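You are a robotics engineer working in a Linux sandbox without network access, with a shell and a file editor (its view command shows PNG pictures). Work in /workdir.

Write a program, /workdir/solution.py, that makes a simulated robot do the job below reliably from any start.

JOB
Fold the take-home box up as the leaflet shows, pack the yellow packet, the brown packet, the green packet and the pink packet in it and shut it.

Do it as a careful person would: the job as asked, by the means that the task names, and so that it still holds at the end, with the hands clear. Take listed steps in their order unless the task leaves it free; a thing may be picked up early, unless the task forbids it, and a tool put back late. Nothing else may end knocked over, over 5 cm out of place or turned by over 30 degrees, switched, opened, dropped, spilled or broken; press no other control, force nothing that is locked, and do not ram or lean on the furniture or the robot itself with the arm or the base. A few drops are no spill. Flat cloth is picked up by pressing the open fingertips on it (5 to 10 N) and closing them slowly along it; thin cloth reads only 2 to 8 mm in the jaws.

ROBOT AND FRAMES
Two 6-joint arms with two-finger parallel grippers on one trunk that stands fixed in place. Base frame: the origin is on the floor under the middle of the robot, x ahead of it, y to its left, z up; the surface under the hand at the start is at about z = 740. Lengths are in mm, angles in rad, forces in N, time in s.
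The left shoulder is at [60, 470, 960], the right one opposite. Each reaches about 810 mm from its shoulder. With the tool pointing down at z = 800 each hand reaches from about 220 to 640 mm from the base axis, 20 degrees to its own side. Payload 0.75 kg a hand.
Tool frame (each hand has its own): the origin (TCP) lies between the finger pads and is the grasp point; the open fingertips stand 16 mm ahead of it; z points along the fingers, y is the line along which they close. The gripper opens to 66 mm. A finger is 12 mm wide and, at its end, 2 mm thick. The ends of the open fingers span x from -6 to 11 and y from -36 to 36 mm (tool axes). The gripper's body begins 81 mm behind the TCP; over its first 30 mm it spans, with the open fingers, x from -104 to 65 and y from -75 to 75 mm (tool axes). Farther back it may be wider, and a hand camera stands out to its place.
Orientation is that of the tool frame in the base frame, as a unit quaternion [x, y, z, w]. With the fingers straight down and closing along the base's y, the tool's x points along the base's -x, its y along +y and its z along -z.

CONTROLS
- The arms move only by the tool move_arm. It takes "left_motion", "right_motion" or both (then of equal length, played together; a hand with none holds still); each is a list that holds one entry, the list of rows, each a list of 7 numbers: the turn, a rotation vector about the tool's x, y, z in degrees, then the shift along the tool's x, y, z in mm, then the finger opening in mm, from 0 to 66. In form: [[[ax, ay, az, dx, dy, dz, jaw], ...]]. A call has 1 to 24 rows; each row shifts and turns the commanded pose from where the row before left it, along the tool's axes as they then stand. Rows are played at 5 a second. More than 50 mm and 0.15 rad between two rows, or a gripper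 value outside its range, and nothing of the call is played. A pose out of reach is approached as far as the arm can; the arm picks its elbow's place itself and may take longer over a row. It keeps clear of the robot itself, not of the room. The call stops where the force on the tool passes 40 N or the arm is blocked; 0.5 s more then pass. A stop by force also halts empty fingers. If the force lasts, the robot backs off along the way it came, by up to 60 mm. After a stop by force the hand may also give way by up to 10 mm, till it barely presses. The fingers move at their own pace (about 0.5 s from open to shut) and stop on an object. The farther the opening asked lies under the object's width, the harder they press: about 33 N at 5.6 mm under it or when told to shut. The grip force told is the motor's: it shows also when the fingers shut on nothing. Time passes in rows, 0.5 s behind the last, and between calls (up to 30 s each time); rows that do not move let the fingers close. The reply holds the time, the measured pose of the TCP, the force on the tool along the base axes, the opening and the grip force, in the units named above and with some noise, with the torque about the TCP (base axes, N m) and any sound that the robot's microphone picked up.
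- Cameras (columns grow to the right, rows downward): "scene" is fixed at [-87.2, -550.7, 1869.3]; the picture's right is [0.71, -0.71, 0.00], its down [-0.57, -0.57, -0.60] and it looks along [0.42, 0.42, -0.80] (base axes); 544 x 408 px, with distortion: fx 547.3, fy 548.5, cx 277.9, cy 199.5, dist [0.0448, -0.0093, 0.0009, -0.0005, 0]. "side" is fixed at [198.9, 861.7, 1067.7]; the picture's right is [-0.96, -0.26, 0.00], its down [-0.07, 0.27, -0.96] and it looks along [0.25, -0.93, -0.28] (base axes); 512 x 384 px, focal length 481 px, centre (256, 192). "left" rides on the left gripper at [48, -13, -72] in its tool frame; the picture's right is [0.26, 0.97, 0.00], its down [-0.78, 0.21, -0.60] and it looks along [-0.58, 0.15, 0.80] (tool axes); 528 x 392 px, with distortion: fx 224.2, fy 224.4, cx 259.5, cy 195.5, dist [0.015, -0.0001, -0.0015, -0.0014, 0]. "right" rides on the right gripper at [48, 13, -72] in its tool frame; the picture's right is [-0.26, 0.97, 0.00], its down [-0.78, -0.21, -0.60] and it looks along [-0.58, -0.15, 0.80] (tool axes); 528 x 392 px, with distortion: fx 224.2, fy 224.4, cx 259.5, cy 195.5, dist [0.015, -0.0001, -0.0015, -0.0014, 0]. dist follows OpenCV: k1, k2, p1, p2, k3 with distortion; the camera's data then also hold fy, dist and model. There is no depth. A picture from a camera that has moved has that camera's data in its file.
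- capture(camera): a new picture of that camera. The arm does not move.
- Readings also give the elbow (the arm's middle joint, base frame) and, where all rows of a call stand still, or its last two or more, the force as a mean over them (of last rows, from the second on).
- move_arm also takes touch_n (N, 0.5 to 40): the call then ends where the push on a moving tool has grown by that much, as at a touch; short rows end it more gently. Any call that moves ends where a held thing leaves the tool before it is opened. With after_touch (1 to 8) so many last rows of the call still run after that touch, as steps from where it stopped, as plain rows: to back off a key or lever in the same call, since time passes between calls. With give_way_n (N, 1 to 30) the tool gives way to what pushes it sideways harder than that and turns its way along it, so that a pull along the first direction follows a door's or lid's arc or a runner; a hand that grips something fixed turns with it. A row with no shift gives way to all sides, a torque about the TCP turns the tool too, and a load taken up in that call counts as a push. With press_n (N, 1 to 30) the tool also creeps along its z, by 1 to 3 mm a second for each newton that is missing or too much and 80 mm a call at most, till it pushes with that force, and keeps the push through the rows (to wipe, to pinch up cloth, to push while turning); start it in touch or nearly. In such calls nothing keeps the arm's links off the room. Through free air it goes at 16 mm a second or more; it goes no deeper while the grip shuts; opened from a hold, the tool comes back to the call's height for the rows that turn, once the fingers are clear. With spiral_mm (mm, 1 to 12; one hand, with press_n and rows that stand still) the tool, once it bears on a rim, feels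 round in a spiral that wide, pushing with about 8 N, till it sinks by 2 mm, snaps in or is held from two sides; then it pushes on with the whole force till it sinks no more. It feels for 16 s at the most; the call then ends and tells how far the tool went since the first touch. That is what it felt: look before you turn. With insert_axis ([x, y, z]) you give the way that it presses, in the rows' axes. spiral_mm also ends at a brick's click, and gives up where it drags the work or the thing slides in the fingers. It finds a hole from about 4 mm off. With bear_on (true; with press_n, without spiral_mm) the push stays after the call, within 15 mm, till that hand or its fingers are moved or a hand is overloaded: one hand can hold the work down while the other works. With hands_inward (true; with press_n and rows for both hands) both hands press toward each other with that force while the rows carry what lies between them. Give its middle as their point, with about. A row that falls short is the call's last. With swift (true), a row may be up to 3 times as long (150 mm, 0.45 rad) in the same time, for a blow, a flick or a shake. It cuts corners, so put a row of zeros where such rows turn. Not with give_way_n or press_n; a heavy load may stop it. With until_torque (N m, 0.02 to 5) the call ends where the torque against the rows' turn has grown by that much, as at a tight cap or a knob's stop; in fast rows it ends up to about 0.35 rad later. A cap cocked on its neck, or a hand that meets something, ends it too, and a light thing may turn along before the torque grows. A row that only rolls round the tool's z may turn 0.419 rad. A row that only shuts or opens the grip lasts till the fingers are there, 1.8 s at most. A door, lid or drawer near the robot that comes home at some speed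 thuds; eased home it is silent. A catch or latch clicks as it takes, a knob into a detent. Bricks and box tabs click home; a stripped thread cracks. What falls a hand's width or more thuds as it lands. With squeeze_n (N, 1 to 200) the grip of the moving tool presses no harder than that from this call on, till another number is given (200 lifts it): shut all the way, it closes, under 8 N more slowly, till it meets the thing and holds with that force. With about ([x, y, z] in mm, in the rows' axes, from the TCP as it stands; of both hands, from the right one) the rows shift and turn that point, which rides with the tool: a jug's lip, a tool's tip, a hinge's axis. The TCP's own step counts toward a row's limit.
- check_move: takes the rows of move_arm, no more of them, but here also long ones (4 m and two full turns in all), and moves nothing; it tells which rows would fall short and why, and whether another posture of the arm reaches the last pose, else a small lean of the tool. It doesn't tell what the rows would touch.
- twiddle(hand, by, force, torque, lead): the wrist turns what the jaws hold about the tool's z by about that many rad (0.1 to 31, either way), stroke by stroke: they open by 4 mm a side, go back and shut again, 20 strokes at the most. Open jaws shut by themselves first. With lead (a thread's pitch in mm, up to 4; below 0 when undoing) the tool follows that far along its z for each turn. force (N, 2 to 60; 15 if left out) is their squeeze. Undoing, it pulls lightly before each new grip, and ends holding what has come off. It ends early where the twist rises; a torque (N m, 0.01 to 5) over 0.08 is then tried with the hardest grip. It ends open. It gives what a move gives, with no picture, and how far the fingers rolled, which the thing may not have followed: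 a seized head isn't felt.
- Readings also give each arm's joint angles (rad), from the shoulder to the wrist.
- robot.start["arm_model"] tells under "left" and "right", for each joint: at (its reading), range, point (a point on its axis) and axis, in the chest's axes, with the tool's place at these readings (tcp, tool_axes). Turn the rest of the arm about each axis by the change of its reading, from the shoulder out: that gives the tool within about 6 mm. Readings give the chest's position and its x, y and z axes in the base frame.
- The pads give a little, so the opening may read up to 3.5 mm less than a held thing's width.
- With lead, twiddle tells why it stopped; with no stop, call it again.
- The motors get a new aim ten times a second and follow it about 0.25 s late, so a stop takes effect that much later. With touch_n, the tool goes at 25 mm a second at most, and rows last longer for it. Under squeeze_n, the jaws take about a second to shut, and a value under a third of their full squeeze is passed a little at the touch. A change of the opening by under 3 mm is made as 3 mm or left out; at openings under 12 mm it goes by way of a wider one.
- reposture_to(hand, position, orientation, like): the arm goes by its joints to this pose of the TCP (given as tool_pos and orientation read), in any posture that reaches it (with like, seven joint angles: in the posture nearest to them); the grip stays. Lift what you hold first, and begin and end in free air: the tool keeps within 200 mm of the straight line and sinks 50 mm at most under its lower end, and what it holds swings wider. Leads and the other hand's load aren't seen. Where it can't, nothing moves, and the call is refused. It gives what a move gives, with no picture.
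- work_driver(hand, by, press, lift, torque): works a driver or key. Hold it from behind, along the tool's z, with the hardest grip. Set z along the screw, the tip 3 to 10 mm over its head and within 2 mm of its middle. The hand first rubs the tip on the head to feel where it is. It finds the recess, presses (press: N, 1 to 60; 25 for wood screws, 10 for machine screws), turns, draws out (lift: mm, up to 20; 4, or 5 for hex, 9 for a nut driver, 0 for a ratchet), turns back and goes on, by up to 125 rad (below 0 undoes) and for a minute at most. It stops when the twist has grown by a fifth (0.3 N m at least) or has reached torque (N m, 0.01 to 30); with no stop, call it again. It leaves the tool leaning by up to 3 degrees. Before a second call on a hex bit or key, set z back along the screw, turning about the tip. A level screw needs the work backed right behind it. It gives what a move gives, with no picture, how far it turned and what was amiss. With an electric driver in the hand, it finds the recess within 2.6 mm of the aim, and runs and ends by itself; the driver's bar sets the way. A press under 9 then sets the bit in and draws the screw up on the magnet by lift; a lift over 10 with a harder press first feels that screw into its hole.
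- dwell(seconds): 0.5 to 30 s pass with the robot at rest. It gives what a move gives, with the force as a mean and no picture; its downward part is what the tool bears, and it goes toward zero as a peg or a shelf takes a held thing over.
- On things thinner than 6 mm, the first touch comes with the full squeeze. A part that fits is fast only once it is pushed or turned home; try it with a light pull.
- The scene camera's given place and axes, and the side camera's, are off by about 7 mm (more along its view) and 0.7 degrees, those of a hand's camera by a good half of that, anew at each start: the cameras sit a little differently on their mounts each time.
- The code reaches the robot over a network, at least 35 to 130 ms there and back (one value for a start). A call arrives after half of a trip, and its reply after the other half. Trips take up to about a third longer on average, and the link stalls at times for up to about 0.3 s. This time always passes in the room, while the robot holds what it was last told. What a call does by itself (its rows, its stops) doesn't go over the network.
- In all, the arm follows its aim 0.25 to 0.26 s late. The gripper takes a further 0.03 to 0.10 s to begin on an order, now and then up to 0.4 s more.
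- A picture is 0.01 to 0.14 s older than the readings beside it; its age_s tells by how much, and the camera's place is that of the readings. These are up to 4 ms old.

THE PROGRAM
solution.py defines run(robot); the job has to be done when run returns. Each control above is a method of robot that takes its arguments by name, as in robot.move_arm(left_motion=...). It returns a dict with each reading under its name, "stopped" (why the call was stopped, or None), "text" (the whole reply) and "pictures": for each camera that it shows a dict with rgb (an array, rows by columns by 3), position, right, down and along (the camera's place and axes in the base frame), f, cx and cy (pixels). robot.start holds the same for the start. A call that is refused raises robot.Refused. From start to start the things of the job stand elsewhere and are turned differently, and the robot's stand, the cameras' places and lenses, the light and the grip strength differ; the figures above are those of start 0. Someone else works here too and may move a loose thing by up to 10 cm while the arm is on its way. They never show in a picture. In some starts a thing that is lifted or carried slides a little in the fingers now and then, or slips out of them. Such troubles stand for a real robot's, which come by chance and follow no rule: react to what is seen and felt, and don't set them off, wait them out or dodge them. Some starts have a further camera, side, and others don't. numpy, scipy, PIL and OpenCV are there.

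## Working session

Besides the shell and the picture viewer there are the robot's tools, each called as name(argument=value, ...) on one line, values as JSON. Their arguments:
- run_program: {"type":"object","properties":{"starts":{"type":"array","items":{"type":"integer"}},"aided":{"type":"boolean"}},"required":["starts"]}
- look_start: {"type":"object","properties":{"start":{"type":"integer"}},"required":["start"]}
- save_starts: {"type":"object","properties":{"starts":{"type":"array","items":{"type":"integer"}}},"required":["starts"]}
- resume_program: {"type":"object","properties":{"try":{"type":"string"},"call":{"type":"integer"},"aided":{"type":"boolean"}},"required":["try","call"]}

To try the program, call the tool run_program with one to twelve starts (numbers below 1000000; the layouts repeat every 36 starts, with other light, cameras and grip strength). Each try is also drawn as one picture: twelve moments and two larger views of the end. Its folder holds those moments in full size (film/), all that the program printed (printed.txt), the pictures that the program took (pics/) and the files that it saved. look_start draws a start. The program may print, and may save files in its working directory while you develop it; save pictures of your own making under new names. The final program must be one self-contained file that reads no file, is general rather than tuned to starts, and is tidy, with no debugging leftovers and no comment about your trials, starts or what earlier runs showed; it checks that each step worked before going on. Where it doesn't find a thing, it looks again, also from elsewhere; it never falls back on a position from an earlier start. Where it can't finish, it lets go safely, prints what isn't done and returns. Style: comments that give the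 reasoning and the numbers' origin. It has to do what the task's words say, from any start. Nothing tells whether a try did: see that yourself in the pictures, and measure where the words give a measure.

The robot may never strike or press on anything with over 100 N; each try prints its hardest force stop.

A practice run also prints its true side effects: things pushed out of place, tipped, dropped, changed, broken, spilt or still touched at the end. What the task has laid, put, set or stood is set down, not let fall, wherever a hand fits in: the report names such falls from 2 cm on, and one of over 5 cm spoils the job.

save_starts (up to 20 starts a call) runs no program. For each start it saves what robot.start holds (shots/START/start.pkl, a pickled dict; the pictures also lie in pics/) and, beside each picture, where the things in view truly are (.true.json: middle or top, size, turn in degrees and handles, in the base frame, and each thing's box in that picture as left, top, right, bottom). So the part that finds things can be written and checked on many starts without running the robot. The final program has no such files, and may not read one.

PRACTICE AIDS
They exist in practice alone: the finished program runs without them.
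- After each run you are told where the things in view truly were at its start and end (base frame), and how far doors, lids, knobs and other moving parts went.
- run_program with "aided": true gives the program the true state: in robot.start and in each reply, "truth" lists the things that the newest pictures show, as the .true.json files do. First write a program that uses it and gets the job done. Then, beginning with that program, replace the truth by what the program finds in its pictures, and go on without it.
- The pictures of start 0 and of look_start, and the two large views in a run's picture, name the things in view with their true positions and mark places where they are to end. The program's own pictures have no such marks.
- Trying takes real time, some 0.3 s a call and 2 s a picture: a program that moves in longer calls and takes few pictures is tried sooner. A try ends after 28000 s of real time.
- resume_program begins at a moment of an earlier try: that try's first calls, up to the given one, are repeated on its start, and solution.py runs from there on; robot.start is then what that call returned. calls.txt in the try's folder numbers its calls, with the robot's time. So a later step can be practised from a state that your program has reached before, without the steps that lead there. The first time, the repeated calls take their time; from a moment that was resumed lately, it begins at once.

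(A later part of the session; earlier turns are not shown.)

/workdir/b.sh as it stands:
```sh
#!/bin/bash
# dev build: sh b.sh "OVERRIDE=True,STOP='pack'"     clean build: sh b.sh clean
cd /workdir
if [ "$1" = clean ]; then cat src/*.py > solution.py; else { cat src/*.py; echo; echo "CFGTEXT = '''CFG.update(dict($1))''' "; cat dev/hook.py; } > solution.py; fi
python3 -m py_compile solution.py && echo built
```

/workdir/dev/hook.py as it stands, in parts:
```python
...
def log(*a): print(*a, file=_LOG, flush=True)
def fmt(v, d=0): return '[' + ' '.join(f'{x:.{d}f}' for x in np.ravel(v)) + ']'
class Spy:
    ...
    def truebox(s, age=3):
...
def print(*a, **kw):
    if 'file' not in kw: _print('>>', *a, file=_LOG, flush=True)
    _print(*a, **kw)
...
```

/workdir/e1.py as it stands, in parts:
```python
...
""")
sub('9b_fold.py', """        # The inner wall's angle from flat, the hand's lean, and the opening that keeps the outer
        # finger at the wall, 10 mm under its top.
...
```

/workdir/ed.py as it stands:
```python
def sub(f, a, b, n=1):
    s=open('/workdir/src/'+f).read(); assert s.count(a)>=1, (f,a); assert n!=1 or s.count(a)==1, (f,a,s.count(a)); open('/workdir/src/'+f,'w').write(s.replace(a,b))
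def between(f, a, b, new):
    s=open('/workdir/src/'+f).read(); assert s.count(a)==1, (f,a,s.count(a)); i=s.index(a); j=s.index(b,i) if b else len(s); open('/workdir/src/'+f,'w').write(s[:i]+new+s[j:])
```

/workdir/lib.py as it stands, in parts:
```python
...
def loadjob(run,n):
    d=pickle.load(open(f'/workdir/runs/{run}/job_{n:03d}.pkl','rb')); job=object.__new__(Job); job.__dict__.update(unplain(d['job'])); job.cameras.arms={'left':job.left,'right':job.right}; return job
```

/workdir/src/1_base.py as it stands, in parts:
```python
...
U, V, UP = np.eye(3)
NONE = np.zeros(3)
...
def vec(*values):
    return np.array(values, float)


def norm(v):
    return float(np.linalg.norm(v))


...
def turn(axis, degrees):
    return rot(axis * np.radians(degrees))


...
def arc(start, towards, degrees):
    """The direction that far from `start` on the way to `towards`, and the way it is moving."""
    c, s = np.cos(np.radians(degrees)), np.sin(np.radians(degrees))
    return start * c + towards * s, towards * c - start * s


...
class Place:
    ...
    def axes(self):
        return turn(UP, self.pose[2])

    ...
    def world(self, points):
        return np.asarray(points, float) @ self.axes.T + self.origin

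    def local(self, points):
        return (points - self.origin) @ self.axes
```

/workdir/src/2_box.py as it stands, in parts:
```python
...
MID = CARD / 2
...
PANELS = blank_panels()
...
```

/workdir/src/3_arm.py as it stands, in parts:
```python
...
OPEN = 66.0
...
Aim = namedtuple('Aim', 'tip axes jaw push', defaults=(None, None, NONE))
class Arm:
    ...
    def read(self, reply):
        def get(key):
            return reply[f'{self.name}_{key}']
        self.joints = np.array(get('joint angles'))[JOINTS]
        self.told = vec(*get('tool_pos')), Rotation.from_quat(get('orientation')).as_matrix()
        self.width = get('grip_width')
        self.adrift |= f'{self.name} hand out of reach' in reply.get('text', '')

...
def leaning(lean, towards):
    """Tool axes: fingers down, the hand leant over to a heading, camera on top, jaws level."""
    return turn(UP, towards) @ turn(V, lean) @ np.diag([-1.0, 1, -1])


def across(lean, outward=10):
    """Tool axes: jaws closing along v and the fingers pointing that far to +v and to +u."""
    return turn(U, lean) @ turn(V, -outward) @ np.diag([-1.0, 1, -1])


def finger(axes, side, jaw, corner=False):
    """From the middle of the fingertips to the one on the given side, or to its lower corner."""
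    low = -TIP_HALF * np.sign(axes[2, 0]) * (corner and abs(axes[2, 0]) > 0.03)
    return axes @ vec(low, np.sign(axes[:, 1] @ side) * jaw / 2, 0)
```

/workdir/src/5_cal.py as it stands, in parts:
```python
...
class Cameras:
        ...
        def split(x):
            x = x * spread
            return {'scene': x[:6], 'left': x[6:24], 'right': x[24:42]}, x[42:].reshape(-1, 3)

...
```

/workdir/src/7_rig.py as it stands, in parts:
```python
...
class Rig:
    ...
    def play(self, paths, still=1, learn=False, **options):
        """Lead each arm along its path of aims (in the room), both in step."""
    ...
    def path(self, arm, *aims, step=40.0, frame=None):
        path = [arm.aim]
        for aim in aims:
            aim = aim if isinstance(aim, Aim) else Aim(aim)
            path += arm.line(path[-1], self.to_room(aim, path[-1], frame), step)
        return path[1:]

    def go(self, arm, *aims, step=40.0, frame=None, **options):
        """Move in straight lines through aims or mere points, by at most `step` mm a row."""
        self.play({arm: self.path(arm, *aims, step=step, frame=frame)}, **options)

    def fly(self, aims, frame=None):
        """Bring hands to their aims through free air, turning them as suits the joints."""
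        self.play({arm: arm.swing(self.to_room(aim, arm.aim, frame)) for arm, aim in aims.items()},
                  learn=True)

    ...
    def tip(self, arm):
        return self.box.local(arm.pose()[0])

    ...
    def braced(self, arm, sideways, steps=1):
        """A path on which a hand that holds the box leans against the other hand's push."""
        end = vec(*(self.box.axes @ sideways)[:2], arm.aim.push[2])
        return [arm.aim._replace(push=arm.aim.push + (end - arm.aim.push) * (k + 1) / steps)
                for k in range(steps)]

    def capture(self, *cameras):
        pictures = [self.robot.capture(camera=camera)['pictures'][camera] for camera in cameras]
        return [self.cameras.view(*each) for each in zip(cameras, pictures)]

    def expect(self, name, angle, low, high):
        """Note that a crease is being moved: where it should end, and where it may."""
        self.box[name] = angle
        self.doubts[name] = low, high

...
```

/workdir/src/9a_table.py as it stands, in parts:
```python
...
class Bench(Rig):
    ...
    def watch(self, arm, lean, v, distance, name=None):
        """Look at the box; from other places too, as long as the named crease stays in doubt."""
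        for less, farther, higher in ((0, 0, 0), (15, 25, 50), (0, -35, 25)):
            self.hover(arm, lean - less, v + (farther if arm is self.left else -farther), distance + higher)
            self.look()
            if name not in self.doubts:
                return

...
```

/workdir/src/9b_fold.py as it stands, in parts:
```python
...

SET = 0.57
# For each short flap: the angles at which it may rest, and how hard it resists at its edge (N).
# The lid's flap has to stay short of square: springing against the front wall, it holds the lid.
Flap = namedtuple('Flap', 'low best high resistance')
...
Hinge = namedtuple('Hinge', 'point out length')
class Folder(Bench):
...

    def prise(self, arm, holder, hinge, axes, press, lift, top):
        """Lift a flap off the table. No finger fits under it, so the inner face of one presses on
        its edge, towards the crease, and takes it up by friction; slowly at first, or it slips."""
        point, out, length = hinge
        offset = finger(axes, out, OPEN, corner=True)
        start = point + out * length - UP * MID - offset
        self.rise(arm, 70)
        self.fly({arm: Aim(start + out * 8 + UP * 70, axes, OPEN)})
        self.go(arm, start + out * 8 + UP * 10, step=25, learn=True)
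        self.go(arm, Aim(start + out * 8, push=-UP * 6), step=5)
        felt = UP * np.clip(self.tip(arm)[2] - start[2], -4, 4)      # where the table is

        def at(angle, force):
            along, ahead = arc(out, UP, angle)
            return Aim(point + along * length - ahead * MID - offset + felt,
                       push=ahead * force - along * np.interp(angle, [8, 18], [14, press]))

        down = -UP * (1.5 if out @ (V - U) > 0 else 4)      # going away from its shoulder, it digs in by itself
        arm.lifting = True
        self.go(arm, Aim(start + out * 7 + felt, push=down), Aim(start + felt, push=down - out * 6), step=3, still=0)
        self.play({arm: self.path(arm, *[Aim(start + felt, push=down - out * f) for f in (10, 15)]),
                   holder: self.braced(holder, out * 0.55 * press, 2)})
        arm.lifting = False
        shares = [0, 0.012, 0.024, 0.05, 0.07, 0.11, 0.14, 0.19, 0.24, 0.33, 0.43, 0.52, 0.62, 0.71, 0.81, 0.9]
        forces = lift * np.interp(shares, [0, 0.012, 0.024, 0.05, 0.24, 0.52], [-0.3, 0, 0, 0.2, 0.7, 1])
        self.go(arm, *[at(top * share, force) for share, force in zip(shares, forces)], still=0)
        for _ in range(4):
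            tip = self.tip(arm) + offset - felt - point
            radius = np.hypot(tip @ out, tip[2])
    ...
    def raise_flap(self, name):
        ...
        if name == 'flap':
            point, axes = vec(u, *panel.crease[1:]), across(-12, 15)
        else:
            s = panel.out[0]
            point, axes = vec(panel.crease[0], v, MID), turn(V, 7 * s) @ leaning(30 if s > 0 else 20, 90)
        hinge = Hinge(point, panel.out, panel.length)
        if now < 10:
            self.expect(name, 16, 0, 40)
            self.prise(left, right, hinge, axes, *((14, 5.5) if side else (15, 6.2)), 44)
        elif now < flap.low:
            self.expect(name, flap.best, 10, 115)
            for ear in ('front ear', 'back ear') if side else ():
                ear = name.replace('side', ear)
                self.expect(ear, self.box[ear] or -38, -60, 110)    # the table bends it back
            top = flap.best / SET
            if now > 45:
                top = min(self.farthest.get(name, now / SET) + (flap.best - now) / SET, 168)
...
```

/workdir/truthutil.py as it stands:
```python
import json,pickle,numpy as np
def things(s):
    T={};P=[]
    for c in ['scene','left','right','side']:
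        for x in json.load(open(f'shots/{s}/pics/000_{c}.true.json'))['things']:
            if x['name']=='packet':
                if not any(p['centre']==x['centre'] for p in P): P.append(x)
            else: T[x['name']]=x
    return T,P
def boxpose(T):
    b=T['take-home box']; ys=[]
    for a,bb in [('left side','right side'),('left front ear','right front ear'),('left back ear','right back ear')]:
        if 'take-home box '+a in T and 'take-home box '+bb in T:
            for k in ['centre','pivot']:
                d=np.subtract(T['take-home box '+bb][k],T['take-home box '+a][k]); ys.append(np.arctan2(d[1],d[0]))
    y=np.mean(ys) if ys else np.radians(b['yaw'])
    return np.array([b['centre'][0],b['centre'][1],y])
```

```bash
cd /workdir && cat > t32.py <<'EOF'
import re,sys,glob,collections
stat=collections.defaultdict(list)
for f in sorted(sum([glob.glob(f'runs/{b}_*/log.txt') for b in sys.argv[2:]],[])):
    L=open(f).read().split('\n'); name=None; k=0
    for i,l in enumerate(L):
        if l.startswith('STEP'): name=re.search(r'fold the (.*) up',l); name=name and name[1]; rows=[]
        if 'prise:' in l and name:
            m=re.search(r'L\[(\S+) (\S+) (\S+)\]d\[(\S+) (\S+) (\S+)\]F\[(\S+) (\S+) (\S+)\]',l)
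            if m: rows.append([int(x) for x in m.groups()])
            if len(rows)==6:
                ok=max(abs(rows[5][6]),abs(rows[5][7]))>7
                stat[name].append((f.split('/')[1],ok,rows[2:])); name=None
for n,s in stat.items():
    print(n,len(s),'failed',sum(not x[1] for x in s))
    if n==sys.argv[1]:
        for r,ok,rows in s: print('  ',r[:3],r[9:].rjust(3),'ok ' if ok else 'BAD',*[f'z{x[2]}/{x[5]} F{x[6]},{x[7]},{x[8]}'.ljust(17) for x in rows[:3]],rows[2][0],rows[3][:3])
EOF
python3 t32.py 'near wing' 073 076
```

```text
near side 21 failed 2
far side 20 failed 1
far wing 21 failed 6
near wing 41 failed 22
   073  26 BAD z6/0 F-1,10,18    z8/1 F-11,3,5     z6/0 F-22,5,8     -87 [-61, 218, 32]
   073  26 ok  z6/0 F-2,4,20     z7/1 F-9,5,7      z7/1 F-23,6,9     -88 [-80, 216, 26]
   073  29 ok  z6/0 F-5,8,18     z7/1 F-10,4,6     z7/1 F-23,7,9     -87 [-81, 216, 26]
   073  32 ok  z5/-1 F-3,9,20    z5/0 F-11,9,10    z5/0 F-24,7,13    -88 [-85, 219, 19]
   073  34 BAD z5/0 F-1,5,15     z7/1 F-10,6,8     z6/0 F-20,8,10    -88 [-63, 220, 30]
   073  34 BAD z6/0 F-2,7,20     z6/1 F-11,8,9     z6/0 F-25,11,14   -88 [-62, 220, 31]
   073  34 ok  z6/0 F0,3,11      z6/0 F-12,5,6     z6/0 F-24,9,10    -87 [-81, 217, 25]
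   073  35 ok  z6/0 F-2,6,15     z5/-1 F-11,4,6    z6/0 F-22,6,9     -87 [-82, 219, 23]
   073  37 ok  z0/-5 F0,0,2      z1/-1 F-11,3,3    z0/-1 F-22,4,5    -87 [-80, 218, 21]
   073  43 BAD z2/-4 F1,0,1      z1/-1 F-18,11,13  z1/-1 F-31,15,17  -95 [-96, 218, 1]
   073  43 BAD z2/-4 F-1,1,1     z1/-1 F-18,11,14  z1/-1 F-28,11,15  -95 [-76, 218, 18]
   073  43 ok  z6/1 F-2,4,14     z6/0 F-12,5,8     z6/0 F-22,6,9     -88 [-84, 217, 22]
   073  56 BAD z6/0 F0,5,13      z7/1 F-12,6,8     z6/0 F-21,9,12    -88 [-62, 220, 32]
   073  56 BAD z6/0 F-2,4,12     z6/0 F-12,7,8     z7/0 F-24,9,11    -88 [-61, 220, 31]
   073  56 BAD z6/1 F-2,4,10     z8/1 F-12,2,2     z8/1 F-23,4,3     -89 [-61, 221, 35]
   073  56 ok  z6/0 F-3,4,19     z6/0 F-13,7,8     z7/1 F-25,9,10    -88 [-82, 218, 25]
   076 108 BAD z6/1 F-2,4,13     z6/0 F-11,4,6     z6/0 F-23,4,7     -88 [-60, 219, 34]
   076 108 BAD z6/0 F-1,5,19     z7/1 F-12,4,5     z7/0 F-23,4,5     -87 [-61, 219, 32]
   076 108 BAD z6/0 F-2,8,19     z7/1 F-11,6,9     z6/0 F-26,8,14    -88 [-60, 219, 30]
   076 108 BAD z6/0 F-1,4,14     z7/1 F-11,7,11    z6/0 F-25,9,13    -88 [-62, 218, 30]
   076 108 BAD z6/0 F-4,11,20    z6/0 F-10,2,5     z7/0 F-21,9,11    -88 [-61, 216, 33]
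   076 108 BAD z6/1 F-3,8,17     z6/0 F-12,7,10    z6/0 F-23,6,12    -88 [-61, 217, 32]
   076 108 BAD z6/0 F-2,5,12     z7/1 F-13,7,10    z6/0 F-25,7,10    -88 [-61, 218, 32]
   076 108 BAD z6/0 F-3,6,16     z7/1 F-11,4,5     z6/0 F-25,5,9     -88 [-61, 219, 30]
   076 109 ok  z2/-4 F1,-1,2     z0/-2 F-11,5,3    z0/-2 F-23,5,4    -87 [-81, 219, 21]
   076 110 ok  z5/0 F-2,4,16     z6/0 F-10,6,6     z6/1 F-21,6,6     -87 [-83, 219, 23]
   076 111 ok  z7/1 F-2,9,20     z7/1 F-15,8,9     z8/1 F-23,7,10    -86 [-81, 215, 26]
   076 112 ok  z6/1 F-2,4,12     z7/0 F-13,7,7     z7/1 F-25,9,11    -88 [-82, 218, 23]
   076 113 ok  z6/0 F-1,7,20     z6/0 F-12,8,9     z6/1 F-21,3,4     -87 [-80, 216, 26]
   076 114 ok  z7/1 F-5,6,20     z7/1 F-10,5,6     z8/1 F-23,7,11    -88 [-82, 218, 26]
   076 115 BAD z7/1 F-6,9,24     z7/0 F-14,7,10    z7/0 F-25,8,11    -88 [-61, 219, 31]
   076 115 ok  z7/1 F-3,6,17     z7/1 F-10,6,7     z6/0 F-23,5,12    -88 [-81, 216, 26]
   076 116 ok  z5/0 F-1,4,12     z6/1 F-10,5,5     z6/0 F-20,8,8     -87 [-83, 216, 23]
   076 117 BAD z4/-1 F-1,5,12    z5/1 F-10,5,4     z5/0 F-21,7,8     -87 [-62, 220, 30]
   076 117 ok  z5/-1 F-2,7,14    z5/0 F-11,6,7     z5/0 F-21,9,11    -88 [-82, 217, 23]
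   076 118 ok  z2/-4 F1,0,0      z2/0 F-9,2,1      z1/-1 F-22,4,4    -87 [-80, 217, 24]
   076 119 BAD z7/1 F0,6,16      z7/0 F-11,7,8     z6/0 F-20,7,9     -88 [-63, 222, 30]
   076 119 BAD z7/1 F0,6,18      z7/0 F-12,5,7     z7/0 F-25,6,13    -88 [-62, 222, 31]
   076 119 BAD z6/0 F0,5,15      z7/1 F-14,4,8     z6/0 F-25,5,9     -88 [-62, 221, 31]
   076 119 BAD z6/1 F-1,3,16     z7/0 F-12,4,6     z6/0 F-21,7,8     -88 [-61, 219, 32]
   076 119 ok  z6/0 F-2,6,19     z6/1 F-13,5,9     z7/1 F-23,8,13    -88 [-82, 219, 20]
flap 23 failed 7
```

```bash
cd /workdir && sed -n 137,166p src/3_arm.py; grep -n "def learn" -A14 src/3_arm.py; grep -n "STIFFNESS =" -B2 -A1 src/3_arm.py; sed -n '/^def run/,$p' dev/hook.py | head -50
```

```text
    def rows(self, path):
        """For each aim of the path, the rows of move_arm that lead to it."""
        rows, joints = [], self.joints
        last = joints + self.give(joints, self.aim.push)
        for aim in path:
            joints = self.solve(aim, joints)[0]
            loaded = joints + self.give(joints, aim.push)
            if not self.holding:
                change = loaded - last
                self.sense = np.where(abs(change) > 1e-5, np.clip(change / 0.001, -1, 1), self.sense)
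            if self.lifting:
                self.sense[1] = 1
            middle, half = self.friction(loaded)
            (tcp, axes), last = self.command, loaded
            self.command = self.chain(loaded + middle + half * self.sense)[:2]
            shift, spin = self.command[0] - tcp, logrot(axes.T @ self.command[1])
            count = int(max(norm(shift) / 49, norm(spin) / 0.147)) + 1      # a row's limits
            rows.append([[*np.degrees(spin / count), *(shift / count @ axes @ rot(spin * k / count)),
                          np.clip(aim.jaw, 0, OPEN)] for k in range(count)])
            self.aim, self.jaw, self.wanted = aim, aim.jaw, joints
        return rows

    def learn(self):
        """After a move in free air, what the joints still lack is lag that the model missed;
        unless the command was cut short, which then shows by where they are."""
        if self.adrift:
            middle, half = self.friction(self.joints)
            self.command, self.adrift = self.chain(self.joints + middle + half * self.sense)[:2], False
        else:
            self.lag += 0.8 * np.clip(self.wanted - self.joints, -0.02, 0.02) * (abs(self.sense) > 0.99)
159:    def learn(self):
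160-        """After a move in free air, what the joints still lack is lag that the model missed;
161-        unless the command was cut short, which then shows by where they are."""
162-        if self.adrift:
163-            middle, half = self.friction(self.joints)
164-            self.command, self.adrift = self.chain(self.joints + middle + half * self.sense)[:2], False
165-        else:
166-            self.lag += 0.8 * np.clip(self.wanted - self.joints, -0.02, 0.02) * (abs(self.sense) > 0.99)
167-
168-
169-def leaning(lean, towards):
170-    """Tool axes: fingers down, the hand leant over to a heading, camera on top, jaws level."""
171-    return turn(UP, towards) @ turn(V, lean) @ np.diag([-1.0, 1, -1])
172-
173-
10-TIP = vec(3.5, 0, 16)               # middle of the fingertips in the tool frame, found by touch
11-TIP_HALF = 5.0                      # half the width of a fingertip
12:STIFFNESS = vec(145, 300, 296, 54, 90, 10)      # N m / rad, from pressing on the table
13-# Calibration: offsets of the six joints, shift and turn of the camera on its mount, shift and
def run(robot):
    global SPY, Job
    SPY = s = Spy(robot); s.steps = []; s.first = 1
    if CFG['RUN']:
        files = sorted(glob.glob(f"/workdir/runs/{CFG['RUN']}/job_{CFG['CALL']:03d}.pkl"))
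        d = pickle.load(open(files[0], 'rb')); s.__dict__.update(d['spy']); s.start = d['start0']; s.first = len(s.steps); s.steps.pop()
        job = _Job(s); job.__dict__.update(unplain(d['job'])); job.cameras.arms = {'left': job.left, 'right': job.right}
        job.tries.clear()
        Job = lambda robot: job
        if CFG.get('PRE'): globals()['job'] = job
    else: s.start0 = {k: v for k, v in robot.start.items() if k not in ('pictures', 'truth')}
    try:
        if CFG.get('PRE'): exec(open('/workdir/dev/' + CFG['PRE'] + '.py').read(), globals())
        _run(s)
    except SystemExit: print('STOPPED by hook')
    except Exception: print(traceback.format_exc())
    print(f'calls {s.n} t{s.t:.0f} steps {len(s.steps)} last: {s.steps[-1]} |', s.line(10**6))
```

```bash
cd /workdir && cat > dev/plib.py <<'EOF'
def setup(name, tilt=7, lean=None):
    self = job; panel = PANELS[name]; u, v = self.tip(self.right)[:2] + [0, 17]
    if name == 'flap': point, axes = vec(u, *panel.crease[1:]), across(-tilt, lean or 15)
    else:
        s = panel.out[0]; point, axes = vec(panel.crease[0], v, MID), turn(V, tilt * s) @ leaning(lean or (30 if s > 0 else 20), 90)
    return Hinge(point, panel.out, panel.length), axes
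def trial(name, label, tilt=7, lean=None, press=15, lift=6.2, upto=9, trace=False, down=None, angles=None, forces=None, first=False):
    self = job; arm, holder = self.left, self.right; hinge, axes = setup(name, tilt, lean); top = 44
    point, out, length = hinge
    offset = finger(axes, out, OPEN, corner=True); start = point + out * length - UP * MID - offset
    self.fly({arm: Aim(start + out * 8 + UP * 40, axes, OPEN)})
    self.go(arm, start + out * 8 + UP * 10, step=25, learn=True)
    self.go(arm, Aim(start + out * 8, push=-UP * 6), step=5)
    felt = UP * np.clip(self.tip(arm)[2] - start[2], -4, 4)
    def at(angle, force):
        along, ahead = arc(out, UP, angle)
        return Aim(point + along * length - ahead * MID - offset + felt, push=ahead * force - along * press)
    down = -UP * (down or (1.5 if out @ (V - U) > 0 else 4))
    arm.lifting = True
    self.go(arm, Aim(start + out * 7 + felt, push=down), Aim(start + felt, push=down - out * 6), step=3, still=0)
    self.play({arm: self.path(arm, *[Aim(start + felt, push=down - out * f) for f in (10, press)]), holder: self.braced(holder, out * 0.55 * press, 2)})
    arm.lifting = False
    def st():
        t = self.tip(arm) + offset - felt - point; F = self.box.axes.T @ SPY.last['left_force']
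        return t @ out, t[2] + MID, F @ out, F[2]
    s0 = st(); out_ = [s0]
    if angles is None:
        shares = np.array([0, 0.012, 0.024, 0.05, 0.07, 0.11, 0.14, 0.19, 0.24, 0.33, 0.43, 0.52])[:upto]
        angles, forces = top * shares, lift * np.interp(shares, [0, 0.012, 0.024, 0.05, 0.24, 0.52], [-0.3, 0, 0, 0.2, 0.7, 1])
    aims = [at(a, f) for a, f in zip(angles, forces)]
    for part in ([[a] for a in aims] if trace else [aims]):
        self.go(arm, *part, still=0); out_.append(st())
        if out_[-1][0] < length - 10: break
    ok = out_[-1][0] > length - 7
    self.capture('left'); b = SPY.truebox(0)
    print(label, 'ok ' if ok else 'BAD', *['r%.1f z%.1f F%.0f,%.0f |' % x for x in out_], 'true', round(b[name], 1) if b and name in b.fresh else '?')
    self.play({arm: self.path(arm, self.box.local(arm.aim.tip) + out * 12 + UP * 2, start + out * 10 + UP * 30), holder: self.braced(holder, NONE)}, still=0)
    return ok
def relook(name):
    job.expect(name, 1, -3, 25); job.watch(job.left, 40, 240, 230); b = SPY.truebox(3); print('   look', fmt(job.box.pose, 1), round(b[name], 1))
EOF
cat > dev/p1.py <<'EOF'
exec(open('/workdir/dev/plib.py').read())
N='near wing'
for k in range(2): trial(N,'trace',trace=True)
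relook(N)
for u in (3,5,7,9):
    for k in range(2): trial(N,f'upto{u}',upto=u)
relook(N)
raise SystemExit
EOF
sh b.sh "RUN='076_start108',CALL=324,MAX=3,PRE='p1'"
```

```text
built
```

resume_program(try="076_start108", call=324, aided=true)

```text
start 108: the program ran to its end; ended at 671 s after 104 calls; force stops 0; side effects: take home box lid is still touched; picture: runs/077_start108/film.png
truly, at the start (base frame, mm): take-home box middle [434.0, 80.0, 741.0], turned -3.0 degrees; packet middle [293.0, -255.0, 752.0], turned -106.0 degrees; take-home box inside top [434.0, 82.0, 743.0], turned -3.0 degrees; packet middle [472.0, -328.0, 752.0], turned 8.0 degrees; packet middle [619.0, -212.0, 752.0], turned -97.0 degrees; packet middle [507.0, -196.0, 752.0], turned -46.0 degrees; take-home box left side middle [321.0, 86.0, 741.0], turned to 0.0 degrees (shut 90.0, open 0.0); take-home box left front ear middle [316.0, -25.0, 741.0], turned to -0.0 degrees (shut 90.0, open 0.0); take-home box front wall middle [429.0, -28.0, 741.0], turned to -0.0 degrees (shut 90.0, open 0.0); take-home box wall top middle [428.0, -53.0, 741.0], turned to -0.0 degrees (shut 90.0, open 0.0); take-home box inner wall middle [427.0, -77.0, 741.0], turned to 0.0 degrees (shut 90.0, open 0.0); take-home box left back ear middle [327.0, 193.0, 741.0], turned to 0.0 degrees (shut 90.0, open 0.0); take-home box back wall middle [439.0, 188.0, 741.0], turned to -0.0 degrees (shut 90.0, open 0.0); take-home box right side middle [547.0, 75.0, 741.0], turned to 0.0 degrees (shut 90.0, open 0.0); take-home box right front ear middle [542.0, -35.0, 741.0], turned to -0.0 degrees (shut 90.0, open 0.0); take-home box right back ear middle [552.0, 182.0, 741.0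], turned to 0.0 degrees (shut 90.0, open 0.0)
truly, at the end (base frame, mm): take-home box middle [392.0, -74.0, 742.0], turned 1.0 degrees; packet middle [293.0, -255.0, 752.0], turned -106.0 degrees; take-home box inside top [392.0, -73.0, 743.0], turned 1.0 degrees; packet middle [472.0, -328.0, 752.0], turned 8.0 degrees; packet middle [619.0, -212.0, 752.0], turned -97.0 degrees; packet middle [509.0, -193.0, 752.0], turned -151.0 degrees; take-home box lid middle [388.0, 137.0, 741.0], turned to 0.1 degrees (shut 90.0, open 0.0); take-home box back wall middle [390.0, 34.0, 741.0], turned to -0.1 degrees (shut 90.0, open 0.0); take-home box right lid wing middle [474.0, 141.0, 758.0], turned to 94.0 degrees (shut 90.0, open 0.0); take-home box left lid wing middle [285.0, 138.0, 742.0], turned to 0.7 degrees (shut 90.0, open 0.0); take-home box lid flap middle [386.0, 236.0, 741.0], turned to 0.1 degrees (shut 90.0, open 0.0); take-home box left back ear middle [323.0, 10.0, 763.0], turned to 85.0 degrees (shut 90.0, open 0.0); take-home box right back ear middle [458.0, 13.0, 763.0], turned to 84.5 degrees (shut 90.0, open 0.0); take-home box left side middle [301.0, -76.0, 763.0], turned to 89.9 degrees (shut 90.0, open 0.0); take-home box right side middle [484.0, -73.0, 763.0], turned to 89.9 degrees (shut 90.0, open 0.0); take-home box inner wall middle [394.0, -154.0, 765.0], turned to 98.5 degrees (shut 90.0, open 0.0)
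truly, parts that move: take-home box left side turns from 90 (shut) to 0 (open) degrees: 0 at the start, 0 to 159 on the way, 89.9 at the end; take-home box left front ear turns from 90 (shut) to 0 (open) degrees: -0 at the start, -73 to 149.9 on the way, 89.6 at the end; take-home box front wall turns from 90 (shut) to 0 (open) degrees: -0 at the start, -0.1 to 90.6 on the way, 89.4 at the end; take-home box wall top turns from 90 (shut) to 0 (open) degrees: -0 at the start, -0 to 98.3 on the way, 80.3 at the end; take-home box inner wall turns from 90 (shut) to 0 (open) degrees: 0 at the start, 0 to 109.3 on the way, 98.5 at the end; take-home box left back ear turns from 90 (shut) to 0 (open) degrees: 0 at the start, -73 to 150.1 on the way, 85 at the end; take-home box back wall turns from 90 (shut) to 0 (open) degrees: -0 at the start, -0.7 to 1 on the way, -0.1 at the end; take-home box right side turns from 90 (shut) to 0 (open) degrees: 0 at the start, 0 to 160.5 on the way, 89.9 at the end
trace ok  r34.1 z0.5 F22,10 | r33.8 z0.2 F21,7 | r34.3 z0.6 F19,-1 | r33.7 z0.7 F18,1 | r33.6 z0.6 F18,-3 | r34.0 z0.4 F18,-3 | r33.8 z0.7 F18,-4 | r33.0 z1.0 F19,-4 | r32.9 z1.7 F17,-5 | r33.1 z3.4 F17,-6 | true 5.3
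trace ok  r32.4 z1.3 F24,14 | r33.3 z0.4 F17,16 | r32.1 z1.1 F19,8 | r32.2 z1.3 F16,20 | r32.3 z1.2 F18,-3 | r32.0 z1.4 F12,-2 | r32.3 z1.2 F11,-4 | r32.0 z2.0 F12,-4 | r32.1 z2.0 F11,-5 | r31.8 z4.5 F13,-6 | true 5.9
   look [388.2 -77.0 1.2] 0.7
upto3 ok  r33.5 z-0.0 F24,8 | r33.8 z0.5 F16,-4 | true 0.9
upto3 ok  r33.2 z0.6 F22,10 | r33.7 z0.9 F16,-2 | true 0.8
upto5 ok  r33.3 z-0.2 F22,12 | r33.2 z-0.0 F17,-4 | true 0.8
upto5 ok  r33.0 z0.4 F22,12 | r32.9 z0.5 F17,-4 | true 1.5
upto7 ok  r32.8 z0.4 F21,9 | r32.4 z0.1 F16,-5 | true 1.6
upto7 ok  r31.3 z0.3 F20,9 | r30.9 z2.6 F15,-5 | true 4.4
upto9 ok  r30.8 z0.7 F20,9 | r30.6 z3.8 F16,-5 | true 5.0
upto9 ok  r29.9 z1.2 F19,4 | r30.1 z4.0 F14,-5 | true 6.2
   look [390.9 -77.4 1.1] 0.7
STOPPED by hook
calls 428 t670 steps 20 last: fold the far wing up | T[392 -74 1] ns=90 nfe=90 nbe=85 fs=90 ffe=90 fbe=84 fw=89 wt=80 iw=98 fwg=94
```

```bash
cd /workdir && sed -i 's/0.33, 0.43, 0.52\])\[:upto\]/0.33, 0.43, 0.52, 0.62, 0.71, 0.81, 0.9])[:upto]/' dev/plib.py && cat > dev/p1.py <<'EOF'
exec(open('/workdir/dev/plib.py').read())
N='near wing'
for u in (10,11,12,13):
    for k in range(2): trial(N,f'upto{u}',upto=u)
    relook(N)
for k in range(2):
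    trial(N,'trace',trace=True,upto=16); relook(N)
raise SystemExit
EOF
sh b.sh "RUN='076_start108',CALL=324,MAX=3,PRE='p1'"
```

```text
built
```

resume_program(try="076_start108", call=324, aided=true)

```text
start 108: the program ran to its end; ended at 708 s after 129 calls; force stops 0; side effects: take home box lid is still touched; picture: runs/078_start108/film.png
truly, at the start (base frame, mm): take-home box middle [434.0, 80.0, 741.0], turned -3.0 degrees; packet middle [293.0, -255.0, 752.0], turned -106.0 degrees; take-home box inside top [434.0, 82.0, 743.0], turned -3.0 degrees; packet middle [472.0, -328.0, 752.0], turned 8.0 degrees; packet middle [619.0, -212.0, 752.0], turned -97.0 degrees; packet middle [507.0, -196.0, 752.0], turned -46.0 degrees; take-home box left side middle [321.0, 86.0, 741.0], turned to 0.0 degrees (shut 90.0, open 0.0); take-home box left front ear middle [316.0, -25.0, 741.0], turned to -0.0 degrees (shut 90.0, open 0.0); take-home box front wall middle [429.0, -28.0, 741.0], turned to -0.0 degrees (shut 90.0, open 0.0); take-home box wall top middle [428.0, -53.0, 741.0], turned to -0.0 degrees (shut 90.0, open 0.0); take-home box inner wall middle [427.0, -77.0, 741.0], turned to 0.0 degrees (shut 90.0, open 0.0); take-home box left back ear middle [327.0, 193.0, 741.0], turned to 0.0 degrees (shut 90.0, open 0.0); take-home box back wall middle [439.0, 188.0, 741.0], turned to -0.0 degrees (shut 90.0, open 0.0); take-home box right side middle [547.0, 75.0, 741.0], turned to 0.0 degrees (shut 90.0, open 0.0); take-home box right front ear middle [542.0, -35.0, 741.0], turned to -0.0 degrees (shut 90.0, open 0.0); take-home box right back ear middle [552.0, 182.0, 741.0], turned to 0.0 degrees (shut 90.0, open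 0.0)
truly, at the end (base frame, mm): take-home box middle [391.0, -75.0, 742.0], turned -1.0 degrees; packet middle [293.0, -255.0, 752.0], turned -106.0 degrees; take-home box inside top [391.0, -73.0, 743.0], turned -1.0 degrees; packet middle [472.0, -328.0, 752.0], turned 8.0 degrees; packet middle [619.0, -212.0, 752.0], turned -97.0 degrees; packet middle [509.0, -193.0, 752.0], turned -151.0 degrees; take-home box lid middle [397.0, 137.0, 741.0], turned to 0.1 degrees (shut 90.0, open 0.0); take-home box back wall middle [394.0, 34.0, 741.0], turned to -0.1 degrees (shut 90.0, open 0.0); take-home box left lid wing middle [294.0, 142.0, 741.0], turned to 0.1 degrees (shut 90.0, open 0.0); take-home box right lid wing middle [483.0, 137.0, 758.0], turned to 94.0 degrees (shut 90.0, open 0.0); take-home box left back ear middle [326.0, 13.0, 763.0], turned to 85.0 degrees (shut 90.0, open 0.0); take-home box lid flap middle [400.0, 235.0, 741.0], turned to 0.1 degrees (shut 90.0, open 0.0); take-home box right back ear middle [461.0, 9.0, 763.0], turned to 84.5 degrees (shut 90.0, open 0.0); take-home box left side middle [300.0, -72.0, 763.0], turned to 89.8 degrees (shut 90.0, open 0.0); take-home box right side middle [483.0, -77.0, 763.0], turned to 89.9 degrees (shut 90.0, open 0.0); take-home box inner wall middle [389.0, -154.0, 765.0], turned to 98.5 degrees (shut 90.0, open 0.0)
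truly, parts that move: take-home box left side turns from 90 (shut) to 0 (open) degrees: 0 at the start, 0 to 89.9 on the way, 89.8 at the end; take-home box left front ear turns from 90 (shut) to 0 (open) degrees: -0 at the start, -0 to -0 on the way, -0 at the end; take-home box front wall turns from 90 (shut) to 0 (open) degrees: -0 at the start, -0 to -0 on the way, -0 at the end; take-home box wall top turns from 90 (shut) to 0 (open) degrees: -0 at the start, -0 to -0 on the way, -0 at the end; take-home box inner wall turns from 90 (shut) to 0 (open) degrees: 0 at the start, 0 to 98.6 on the way, 98.5 at the end; take-home box left back ear turns from 90 (shut) to 0 (open) degrees: 0 at the start, 0 to 85.1 on the way, 85 at the end; take-home box back wall turns from 90 (shut) to 0 (open) degrees: -0 at the start, -0.1 to -0 on the way, -0.1 at the end; take-home box right side turns from 90 (shut) to 0 (open) degrees: 0 at the start, 0 to 90 on the way, 89.9 at the end
upto10 ok  r33.5 z0.4 F21,11 | r33.4 z4.9 F16,-6 | true 7.0
upto10 ok  r32.6 z0.7 F22,11 | r31.2 z4.6 F16,-5 | true 6.6
   look [387.1 -77.0 0.6] 0.6
upto11 ok  r33.5 z0.5 F23,12 | r32.6 z7.1 F17,-7 | true 12.1
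upto11 ok  r32.2 z0.8 F22,9 | r32.1 z6.8 F16,-6 | true 10.7
   look [388.1 -76.9 0.7] 0.1
upto12 ok  r32.6 z0.7 F23,10 | r30.1 z7.7 F16,-6 | true 12.7
upto12 BAD r29.2 z1.6 F21,8 | r8.1 z22.4 F-0,-4 | true 0.1
   look [388.8 -77.0 -0.1] 0.1
upto13 ok  r33.6 z-0.1 F24,12 | r30.7 z8.3 F18,-6 | true 13.7
upto13 BAD r31.8 z0.4 F20,6 | r9.1 z22.3 F0,-2 | true 0.1
   look [389.1 -77.2 -0.7] 0.1
trace BAD r33.2 z0.5 F24,16 | r32.5 z0.9 F24,15 | r32.8 z0.7 F20,-2 | r32.6 z1.1 F19,-0 | r32.5 z0.9 F21,-3 | r31.8 z1.3 F21,-3 | r31.6 z1.1 F17,-3 | r31.5 z1.0 F15,-4 | r31.6 z1.0 F15,-5 | r31.1 z3.0 F16,-5 | r31.1 z4.2 F16,-5 | r30.5 z5.9 F16,-6 | r29.9 z7.7 F16,-5 | r29.7 z8.6 F14,-7 | r6.7 z21.9 F1,-2 | true 0.1
   look [391.0 -77.9 -1.0] 0.1
trace BAD r32.8 z1.3 F22,8 | r33.4 z0.9 F17,12 | r33.6 z0.6 F19,-1 | r33.9 z1.3 F13,0 | r33.4 z1.4 F16,-2 | r33.9 z1.4 F14,-4 | r33.0 z1.2 F15,-4 | r33.5 z1.1 F15,-4 | r33.3 z2.8 F14,-5 | r32.8 z3.0 F15,-5 | r32.6 z3.9 F15,-5 | r32.1 z7.7 F15,-6 | r32.0 z8.0 F17,-6 | r9.3 z23.2 F-0,-4 | true 0.1
   look [390.5 -77.7 -1.5] 0.1
STOPPED by hook
calls 453 t708 steps 20 last: fold the far wing up | T[391 -75 -2] ns=90 nfe=90 nbe=85 fs=90 ffe=90 fbe=84 fw=89 wt=80 iw=98 fwg=94
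```

```bash
cd /workdir && python3 - <<'EOF'
s=open('dev/plib.py').read()
s=s.replace("first=False):","first=False, hold=20, ramp=(4,14), brace=0.55):")
s=s.replace("    point, out, length = hinge\n    offset","    point, out, length = hinge; self.press(holder, hold); r0=self.tip(holder); peak=[0,0]\n    offset")
s=s.replace("push=ahead * force - along * press)","push=ahead * force - along * np.interp(angle, ramp, [14, press]))")
s=s.replace("for f in (10, press)]","for f in (10, 14)]").replace("out * 0.55 * press, 2)","out * brace * press, 2)")
s=s.replace("        return t @ out,","        peak[0]=max(peak[0],norm(SPY.last['left_force'])); peak[1]=max(peak[1],norm(SPY.last['right_force']))\n        return t @ out,")
s=s.replace("else '?')\n","else '?', 'peak', fmt(peak), 'RF', fmt(RF), 'holder moved', fmt(self.tip(holder)-r0,1))\n")
s=s.replace("    ok = out_","    RF=self.box.axes.T @ SPY.last['right_force']\n    ok = out_")
s=s.replace("print('   look', fmt(job.box.pose, 1), round(b[name], 1))","print('   look', fmt(job.box.pose, 1), round(b[name], 1), 'lid at', fmt(job.box.world(vec(0,217,0))[:2],1))")
open('dev/plib.py','w').write(s)
EOF
cat > dev/p1.py <<'EOF'
exec(open('/workdir/dev/plib.py').read())
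N='near wing'
relook(N)
for hold,press in ((20,18),(20,21),(24,18),(24,21),(24,24),(28,21),(28,24)):
    try: trial(N,f'H{hold} P{press}',upto=10,hold=hold,press=press)
    except Trouble as e: print('TROUBLE',hold,press,e); raise SystemExit
    relook(N)
trial(N,'full',upto=16,hold=24,press=21); relook(N)
raise SystemExit
EOF
sh b.sh "RUN='076_start108',CALL=324,MAX=3,PRE='p1'"
```

```text
built
```

resume_program(try="076_start108", call=324, aided=true)

```text
start 108: the program ran to its end; ended at 683 s after 101 calls; force stops 0; side effects: take home box lid is still touched; picture: runs/079_start108/film.png
truly, at the start (base frame, mm): take-home box middle [434.0, 80.0, 741.0], turned -3.0 degrees; packet middle [293.0, -255.0, 752.0], turned -106.0 degrees; take-home box inside top [434.0, 82.0, 743.0], turned -3.0 degrees; packet middle [472.0, -328.0, 752.0], turned 8.0 degrees; packet middle [619.0, -212.0, 752.0], turned -97.0 degrees; packet middle [507.0, -196.0, 752.0], turned -46.0 degrees; take-home box left side middle [321.0, 86.0, 741.0], turned to 0.0 degrees (shut 90.0, open 0.0); take-home box left front ear middle [316.0, -25.0, 741.0], turned to -0.0 degrees (shut 90.0, open 0.0); take-home box front wall middle [429.0, -28.0, 741.0], turned to -0.0 degrees (shut 90.0, open 0.0); take-home box wall top middle [428.0, -53.0, 741.0], turned to -0.0 degrees (shut 90.0, open 0.0); take-home box inner wall middle [427.0, -77.0, 741.0], turned to 0.0 degrees (shut 90.0, open 0.0); take-home box left back ear middle [327.0, 193.0, 741.0], turned to 0.0 degrees (shut 90.0, open 0.0); take-home box back wall middle [439.0, 188.0, 741.0], turned to -0.0 degrees (shut 90.0, open 0.0); take-home box right side middle [547.0, 75.0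, 741.0], turned to 0.0 degrees (shut 90.0, open 0.0); take-home box right front ear middle [542.0, -35.0, 741.0], turned to -0.0 degrees (shut 90.0, open 0.0); take-home box right back ear middle [552.0, 182.0, 741.0], turned to 0.0 degrees (shut 90.0, open 0.0)
truly, at the end (base frame, mm): take-home box middle [392.0, -76.0, 742.0], turned -4.0 degrees; packet middle [293.0, -255.0, 752.0], turned -106.0 degrees; take-home box inside top [392.0, -74.0, 743.0], turned -4.0 degrees; packet middle [472.0, -328.0, 752.0], turned 8.0 degrees; packet middle [619.0, -212.0, 752.0], turned -97.0 degrees; packet middle [509.0, -193.0, 752.0], turned -151.0 degrees; take-home box lid middle [405.0, 135.0, 741.0], turned to 0.1 degrees (shut 90.0, open 0.0); take-home box left lid wing middle [302.0, 144.0, 743.0], turned to 6.2 degrees (shut 90.0, open 0.0); take-home box back wall middle [399.0, 32.0, 741.0], turned to -0.1 degrees (shut 90.0, open 0.0); take-home box right lid wing middle [491.0, 132.0, 758.0], turned to 94.0 degrees (shut 90.0, open 0.0); take-home box left back ear middle [330.0, 13.0, 763.0], turned to 85.0 degrees (shut 90.0, open 0.0); take-home box lid flap middle [411.0, 233.0, 741.0], turned to 0.2 degrees (shut 90.0, open 0.0); take-home box right back ear middle [465.0, 5.0, 763.0], turned to 84.5 degrees (shut 90.0, open 0.0); take-home box left side middle [301.0, -70.0, 763.0], turned to 89.9 degrees (shut 90.0, open 0.0); take-home box right side middle [483.0, -82.0, 763.0], turned to 89.9 degrees (shut 90.0, open 0.0); take-home box inner wall middle [387.0, -156.0, 765.0], turned to 98.5 degrees (shut 90.0, open 0.0)
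truly, parts that move: take-home box left side turns from 90 (shut) to 0 (open) degrees: 0 at the start, 0 to 89.9 on the way, 89.9 at the end; take-home box left front ear turns from 90 (shut) to 0 (open) degrees: -0 at the start, -0 to -0 on the way, -0 at the end; take-home box front wall turns from 90 (shut) to 0 (open) degrees: -0 at the start, -0 to -0 on the way, -0 at the end; take-home box wall top turns from 90 (shut) to 0 (open) degrees: -0 at the start, -0 to -0 on the way, -0 at the end; take-home box inner wall turns from 90 (shut) to 0 (open) degrees: 0 at the start, 0 to 98.6 on the way, 98.5 at the end; take-home box left back ear turns from 90 (shut) to 0 (open) degrees: 0 at the start, 0 to 85.1 on the way, 85 at the end; take-home box back wall turns from 90 (shut) to 0 (open) degrees: -0 at the start, -0.1 to -0 on the way, -0.1 at the end; take-home box right side turns from 90 (shut) to 0 (open) degrees: 0 at the start, 0 to 90 on the way, 89.9 at the end
   look [386.7 -76.0 1.2] 0.2 lid at [382.1 141.0]
H20 P18 ok  r33.9 z-0.1 F20,11 | r33.1 z3.2 F20,-6 | true 5.8 peak [24 26] RF [13 4 22] holder moved [-0.6 -1.1 -0.8]
   look [386.8 -76.3 1.1] 0.5 lid at [382.8 140.6]
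H20 P21 ok  r33.9 z-0.0 F23,11 | r30.4 z4.2 F19,-5 | true 6.7 peak [26 28] RF [15 3 21] holder moved [-1.0 0.8 1.4]
   look [388.6 -76.7 0.2] 0.2 lid at [387.8 140.3]
H24 P18 ok  r33.8 z1.0 F22,8 | r33.1 z5.0 F21,-5 | true 8.0 peak [24 30] RF [16 7 24] holder moved [-0.6 0.3 0.2]
   look [388.8 -76.6 0.1] 0.4 lid at [388.6 140.4]
H24 P21 ok  r33.9 z0.2 F24,10 | r31.9 z3.1 F23,-6 | true 4.3 peak [27 31] RF [18 5 24] holder moved [-0.2 -0.3 -0.2]
   look [389.4 -76.8 -0.4] 0.3 lid at [390.8 140.1]
H24 P24 ok  r33.9 z-0.2 F21,10 | r30.0 z2.5 F25,-5 | true 4.3 peak [26 32] RF [19 7 25] holder moved [-1.6 0.4 0.8]
   look [390.7 -77.5 -1.3] 0.4 lid at [395.8 139.4]
H28 P21 ok  r33.2 z0.5 F20,10 | r33.0 z4.0 F26,-5 | true 6.8 peak [26 34] RF [18 8 28] holder moved [0.7 -0.2 -0.2]
   look [391.2 -78.2 -1.6] 0.2 lid at [397.2 138.7]
H28 P24 ok  r33.6 z0.7 F24,14 | r32.2 z1.2 F26,-5 | true 2.3 peak [30 34] RF [18 1 29] holder moved [-2.5 -0.3 -0.2]
   look [391.8 -78.7 -2.6] 0.6 lid at [401.6 138.1]
full ok  r33.6 z0.2 F26,16 | r27.6 z14.7 F22,-2 | true 24.8 peak [33 30] RF [14 4 23] holder moved [0.2 0.3 0.9]
   look [391.3 -79.0 -3.6] 6.2 lid at [404.8 137.6]
STOPPED by hook
calls 425 t683 steps 20 last: fold the far wing up | T[392 -76 -4] ns=90 nfe=90 nbe=85 fs=90 ffe=90 fbe=84 fw=89 wt=80 iw=98 nwg=6 fwg=94
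```

```bash
cd /workdir && cat > e.py <<'EOF'
from ed import sub, between
sub('9b_fold.py', '''        """Lift a flap off the table. No finger fits under it, so the inner face of one presses on
        its edge, towards the crease, and takes it up by friction; slowly at first, or it slips."""
        point, out, length = hinge
''', '''        """Lift a flap off the table. No finger fits under it, so a fingertip presses on its edge,
        towards the crease, and takes it up by friction; slowly at first, or it slips."""
        point, out, length = hinge
        lift = YIELD / length
        press = 2.9 * lift          # 1.6 times what friction asks for; more would slide the box
        self.press(holder, 24)
''')
sub('9b_fold.py', "def prise(self, arm, holder, hinge, axes, press, lift, top):", "def prise(self, arm, holder, hinge, axes, top):")
sub('9b_fold.py', "np.interp(angle, [8, 18], [14, press])", "np.interp(angle, [4, 14], [14, press])")
sub('9b_fold.py', "for f in (10, 15)]", "for f in (10, 14)]")
sub('9b_fold.py', "self.prise(left, right, hinge, axes, *((14, 5.5) if side else (15, 6.2)), 44)", "self.prise(left, right, hinge, axes, 44)")
sub('9b_fold.py', "SET = 0.57\n", "SET = 0.57\nYIELD = 245.0                       # N mm at which a new crease gives way, at about 14 degrees\n")
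EOF
python3 e.py; python3 lg.py 076_start117 | sed -n '/pack the yellow/,$p' | cut -c1-170 | head -24; python3 -c "
from lib import *
for n in sorted(glob.glob('runs/076_start117/job_*.pkl'))[-14:-8]:
    j=loadjob('076_start117',int(n[-7:-4])); print(n[-7:-4],j.packets,j.packed,j.table,j.leaflet,j.box.pose)" | cut -c1-330
```

```text
STEP call 479 t821 pack the yellow packet 
  LOOK 492 q=0.67 [387.5 -78.1 -0.4] err[-4.5 -3.1 -0.4] bw=48(40)*
  SLIP 495 Grasp(lean=10, skew=0, tilt=0, offset=0, opening=54)
STEP call 497 t850 look into the tray 
  LOOK 502 q=0.64 [389.6 -78.3 -0.4] err[-4.4 -3.3 -0.4] bw=46(39)* l=-3(6)*
STEP call 502 t858 pack the brown packet 
  SLIP 515 Grasp(lean=10, skew=0, tilt=0, offset=0, opening=54)
STEP call 517 t885 look into the tray 
  LOOK 522 q=0.64 [389.6 -77.9 -0.4] err[-4.4 -2.9 -0.4] nwg=91?
STEP call 522 t891 pack the brown packet 
  SLIP 535 Grasp(lean=10, skew=0, tilt=0, offset=0, opening=54)
STEP call 537 t918 look into the tray 
  LOOK 542 q=0.63 [389.6 -78.2 -0.4] err[-4.4 -3.2 -0.4] 
STEP call 542 t924 pack the brown packet 
  SLIP 555 Grasp(lean=10, skew=0, tilt=0, offset=0, opening=54)
STEP call 557 t950 look into the tray 
  LOOK 562 q=0.64 [389.5 -78.1 -0.4] err[-4.5 -3.1 -0.4] l=2(6)
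STEP call 562 t956 pack the brown packet 
  SLIP 575 Grasp(lean=10, skew=0, tilt=0, offset=0, opening=54)
STEP call 577 t983 look into the tray 
  LOOK 582 q=0.64 [389.7 -78.3 -0.4] err[-4.3 -3.3 -0.4] bw=42(39)
STEP call 582 t989 pack the brown packet 
  SLIP 595 Grasp(lean=10, skew=0, tilt=0, offset=0, opening=54)
STEP call 597 t1015 look into the tray 
537 {'brown': array([564.24,  80.64, 100.54]), 'green': array([ 388., -232.,    0.]), 'pink': array([ 542.26, -272.39,  162.54])} ['yellow'] (np.float64(201.0), np.float64(-334.0)) [642.93 172.08  -8.85] [389.57 -77.9   -0.37]
542 {'brown': array([564.24,  80.64, 100.54]), 'green': array([ 388., -232.,    0.]), 'pink': array([ 542.26, -272.39,  162.54])} ['yellow'] (np.float64(201.0), np.float64(-334.0)) [642.93 172.08  -8.85] [389.65 -78.23  -0.35]
557 {'brown': array([564.24,  80.64, 100.54]), 'green': array([ 388., -232.,    0.]), 'pink': array([ 541.33, -272.58,  162.11])} ['yellow'] (np.float64(201.0), np.float64(-334.0)) [642.93 172.08  -8.85] [389.65 -78.23  -0.35]
562 {'brown': array([564.24,  80.64, 100.54]), 'green': array([ 388., -232.,    0.]), 'pink': array([ 541.33, -272.58,  162.11])} ['yellow'] (np.float64(201.0), np.float64(-334.0)) [642.93 172.08  -8.85] [389.46 -78.15  -0.4 ]
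577 {'brown': array([564.24,  80.64, 100.54]), 'green': array([ 388., -232.,    0.]), 'pink': array([ 541.78, -272.31,  162.64])} ['yellow'] (np.float64(201.0), np.float64(-334.0)) [642.93 172.08  -8.85] [389.46 -78.15  -0.4 ]
582 {'brown': array([564.24,  80.64, 100.54]), 'green': array([ 388., -232.,    0.]), 'pink': array([ 541.78, -272.31,  162.64])} ['yellow'] (np.float64(201.0), np.float64(-334.0)) [642.93 172.08  -8.85] [389.66 -78.34  -0.38]
```

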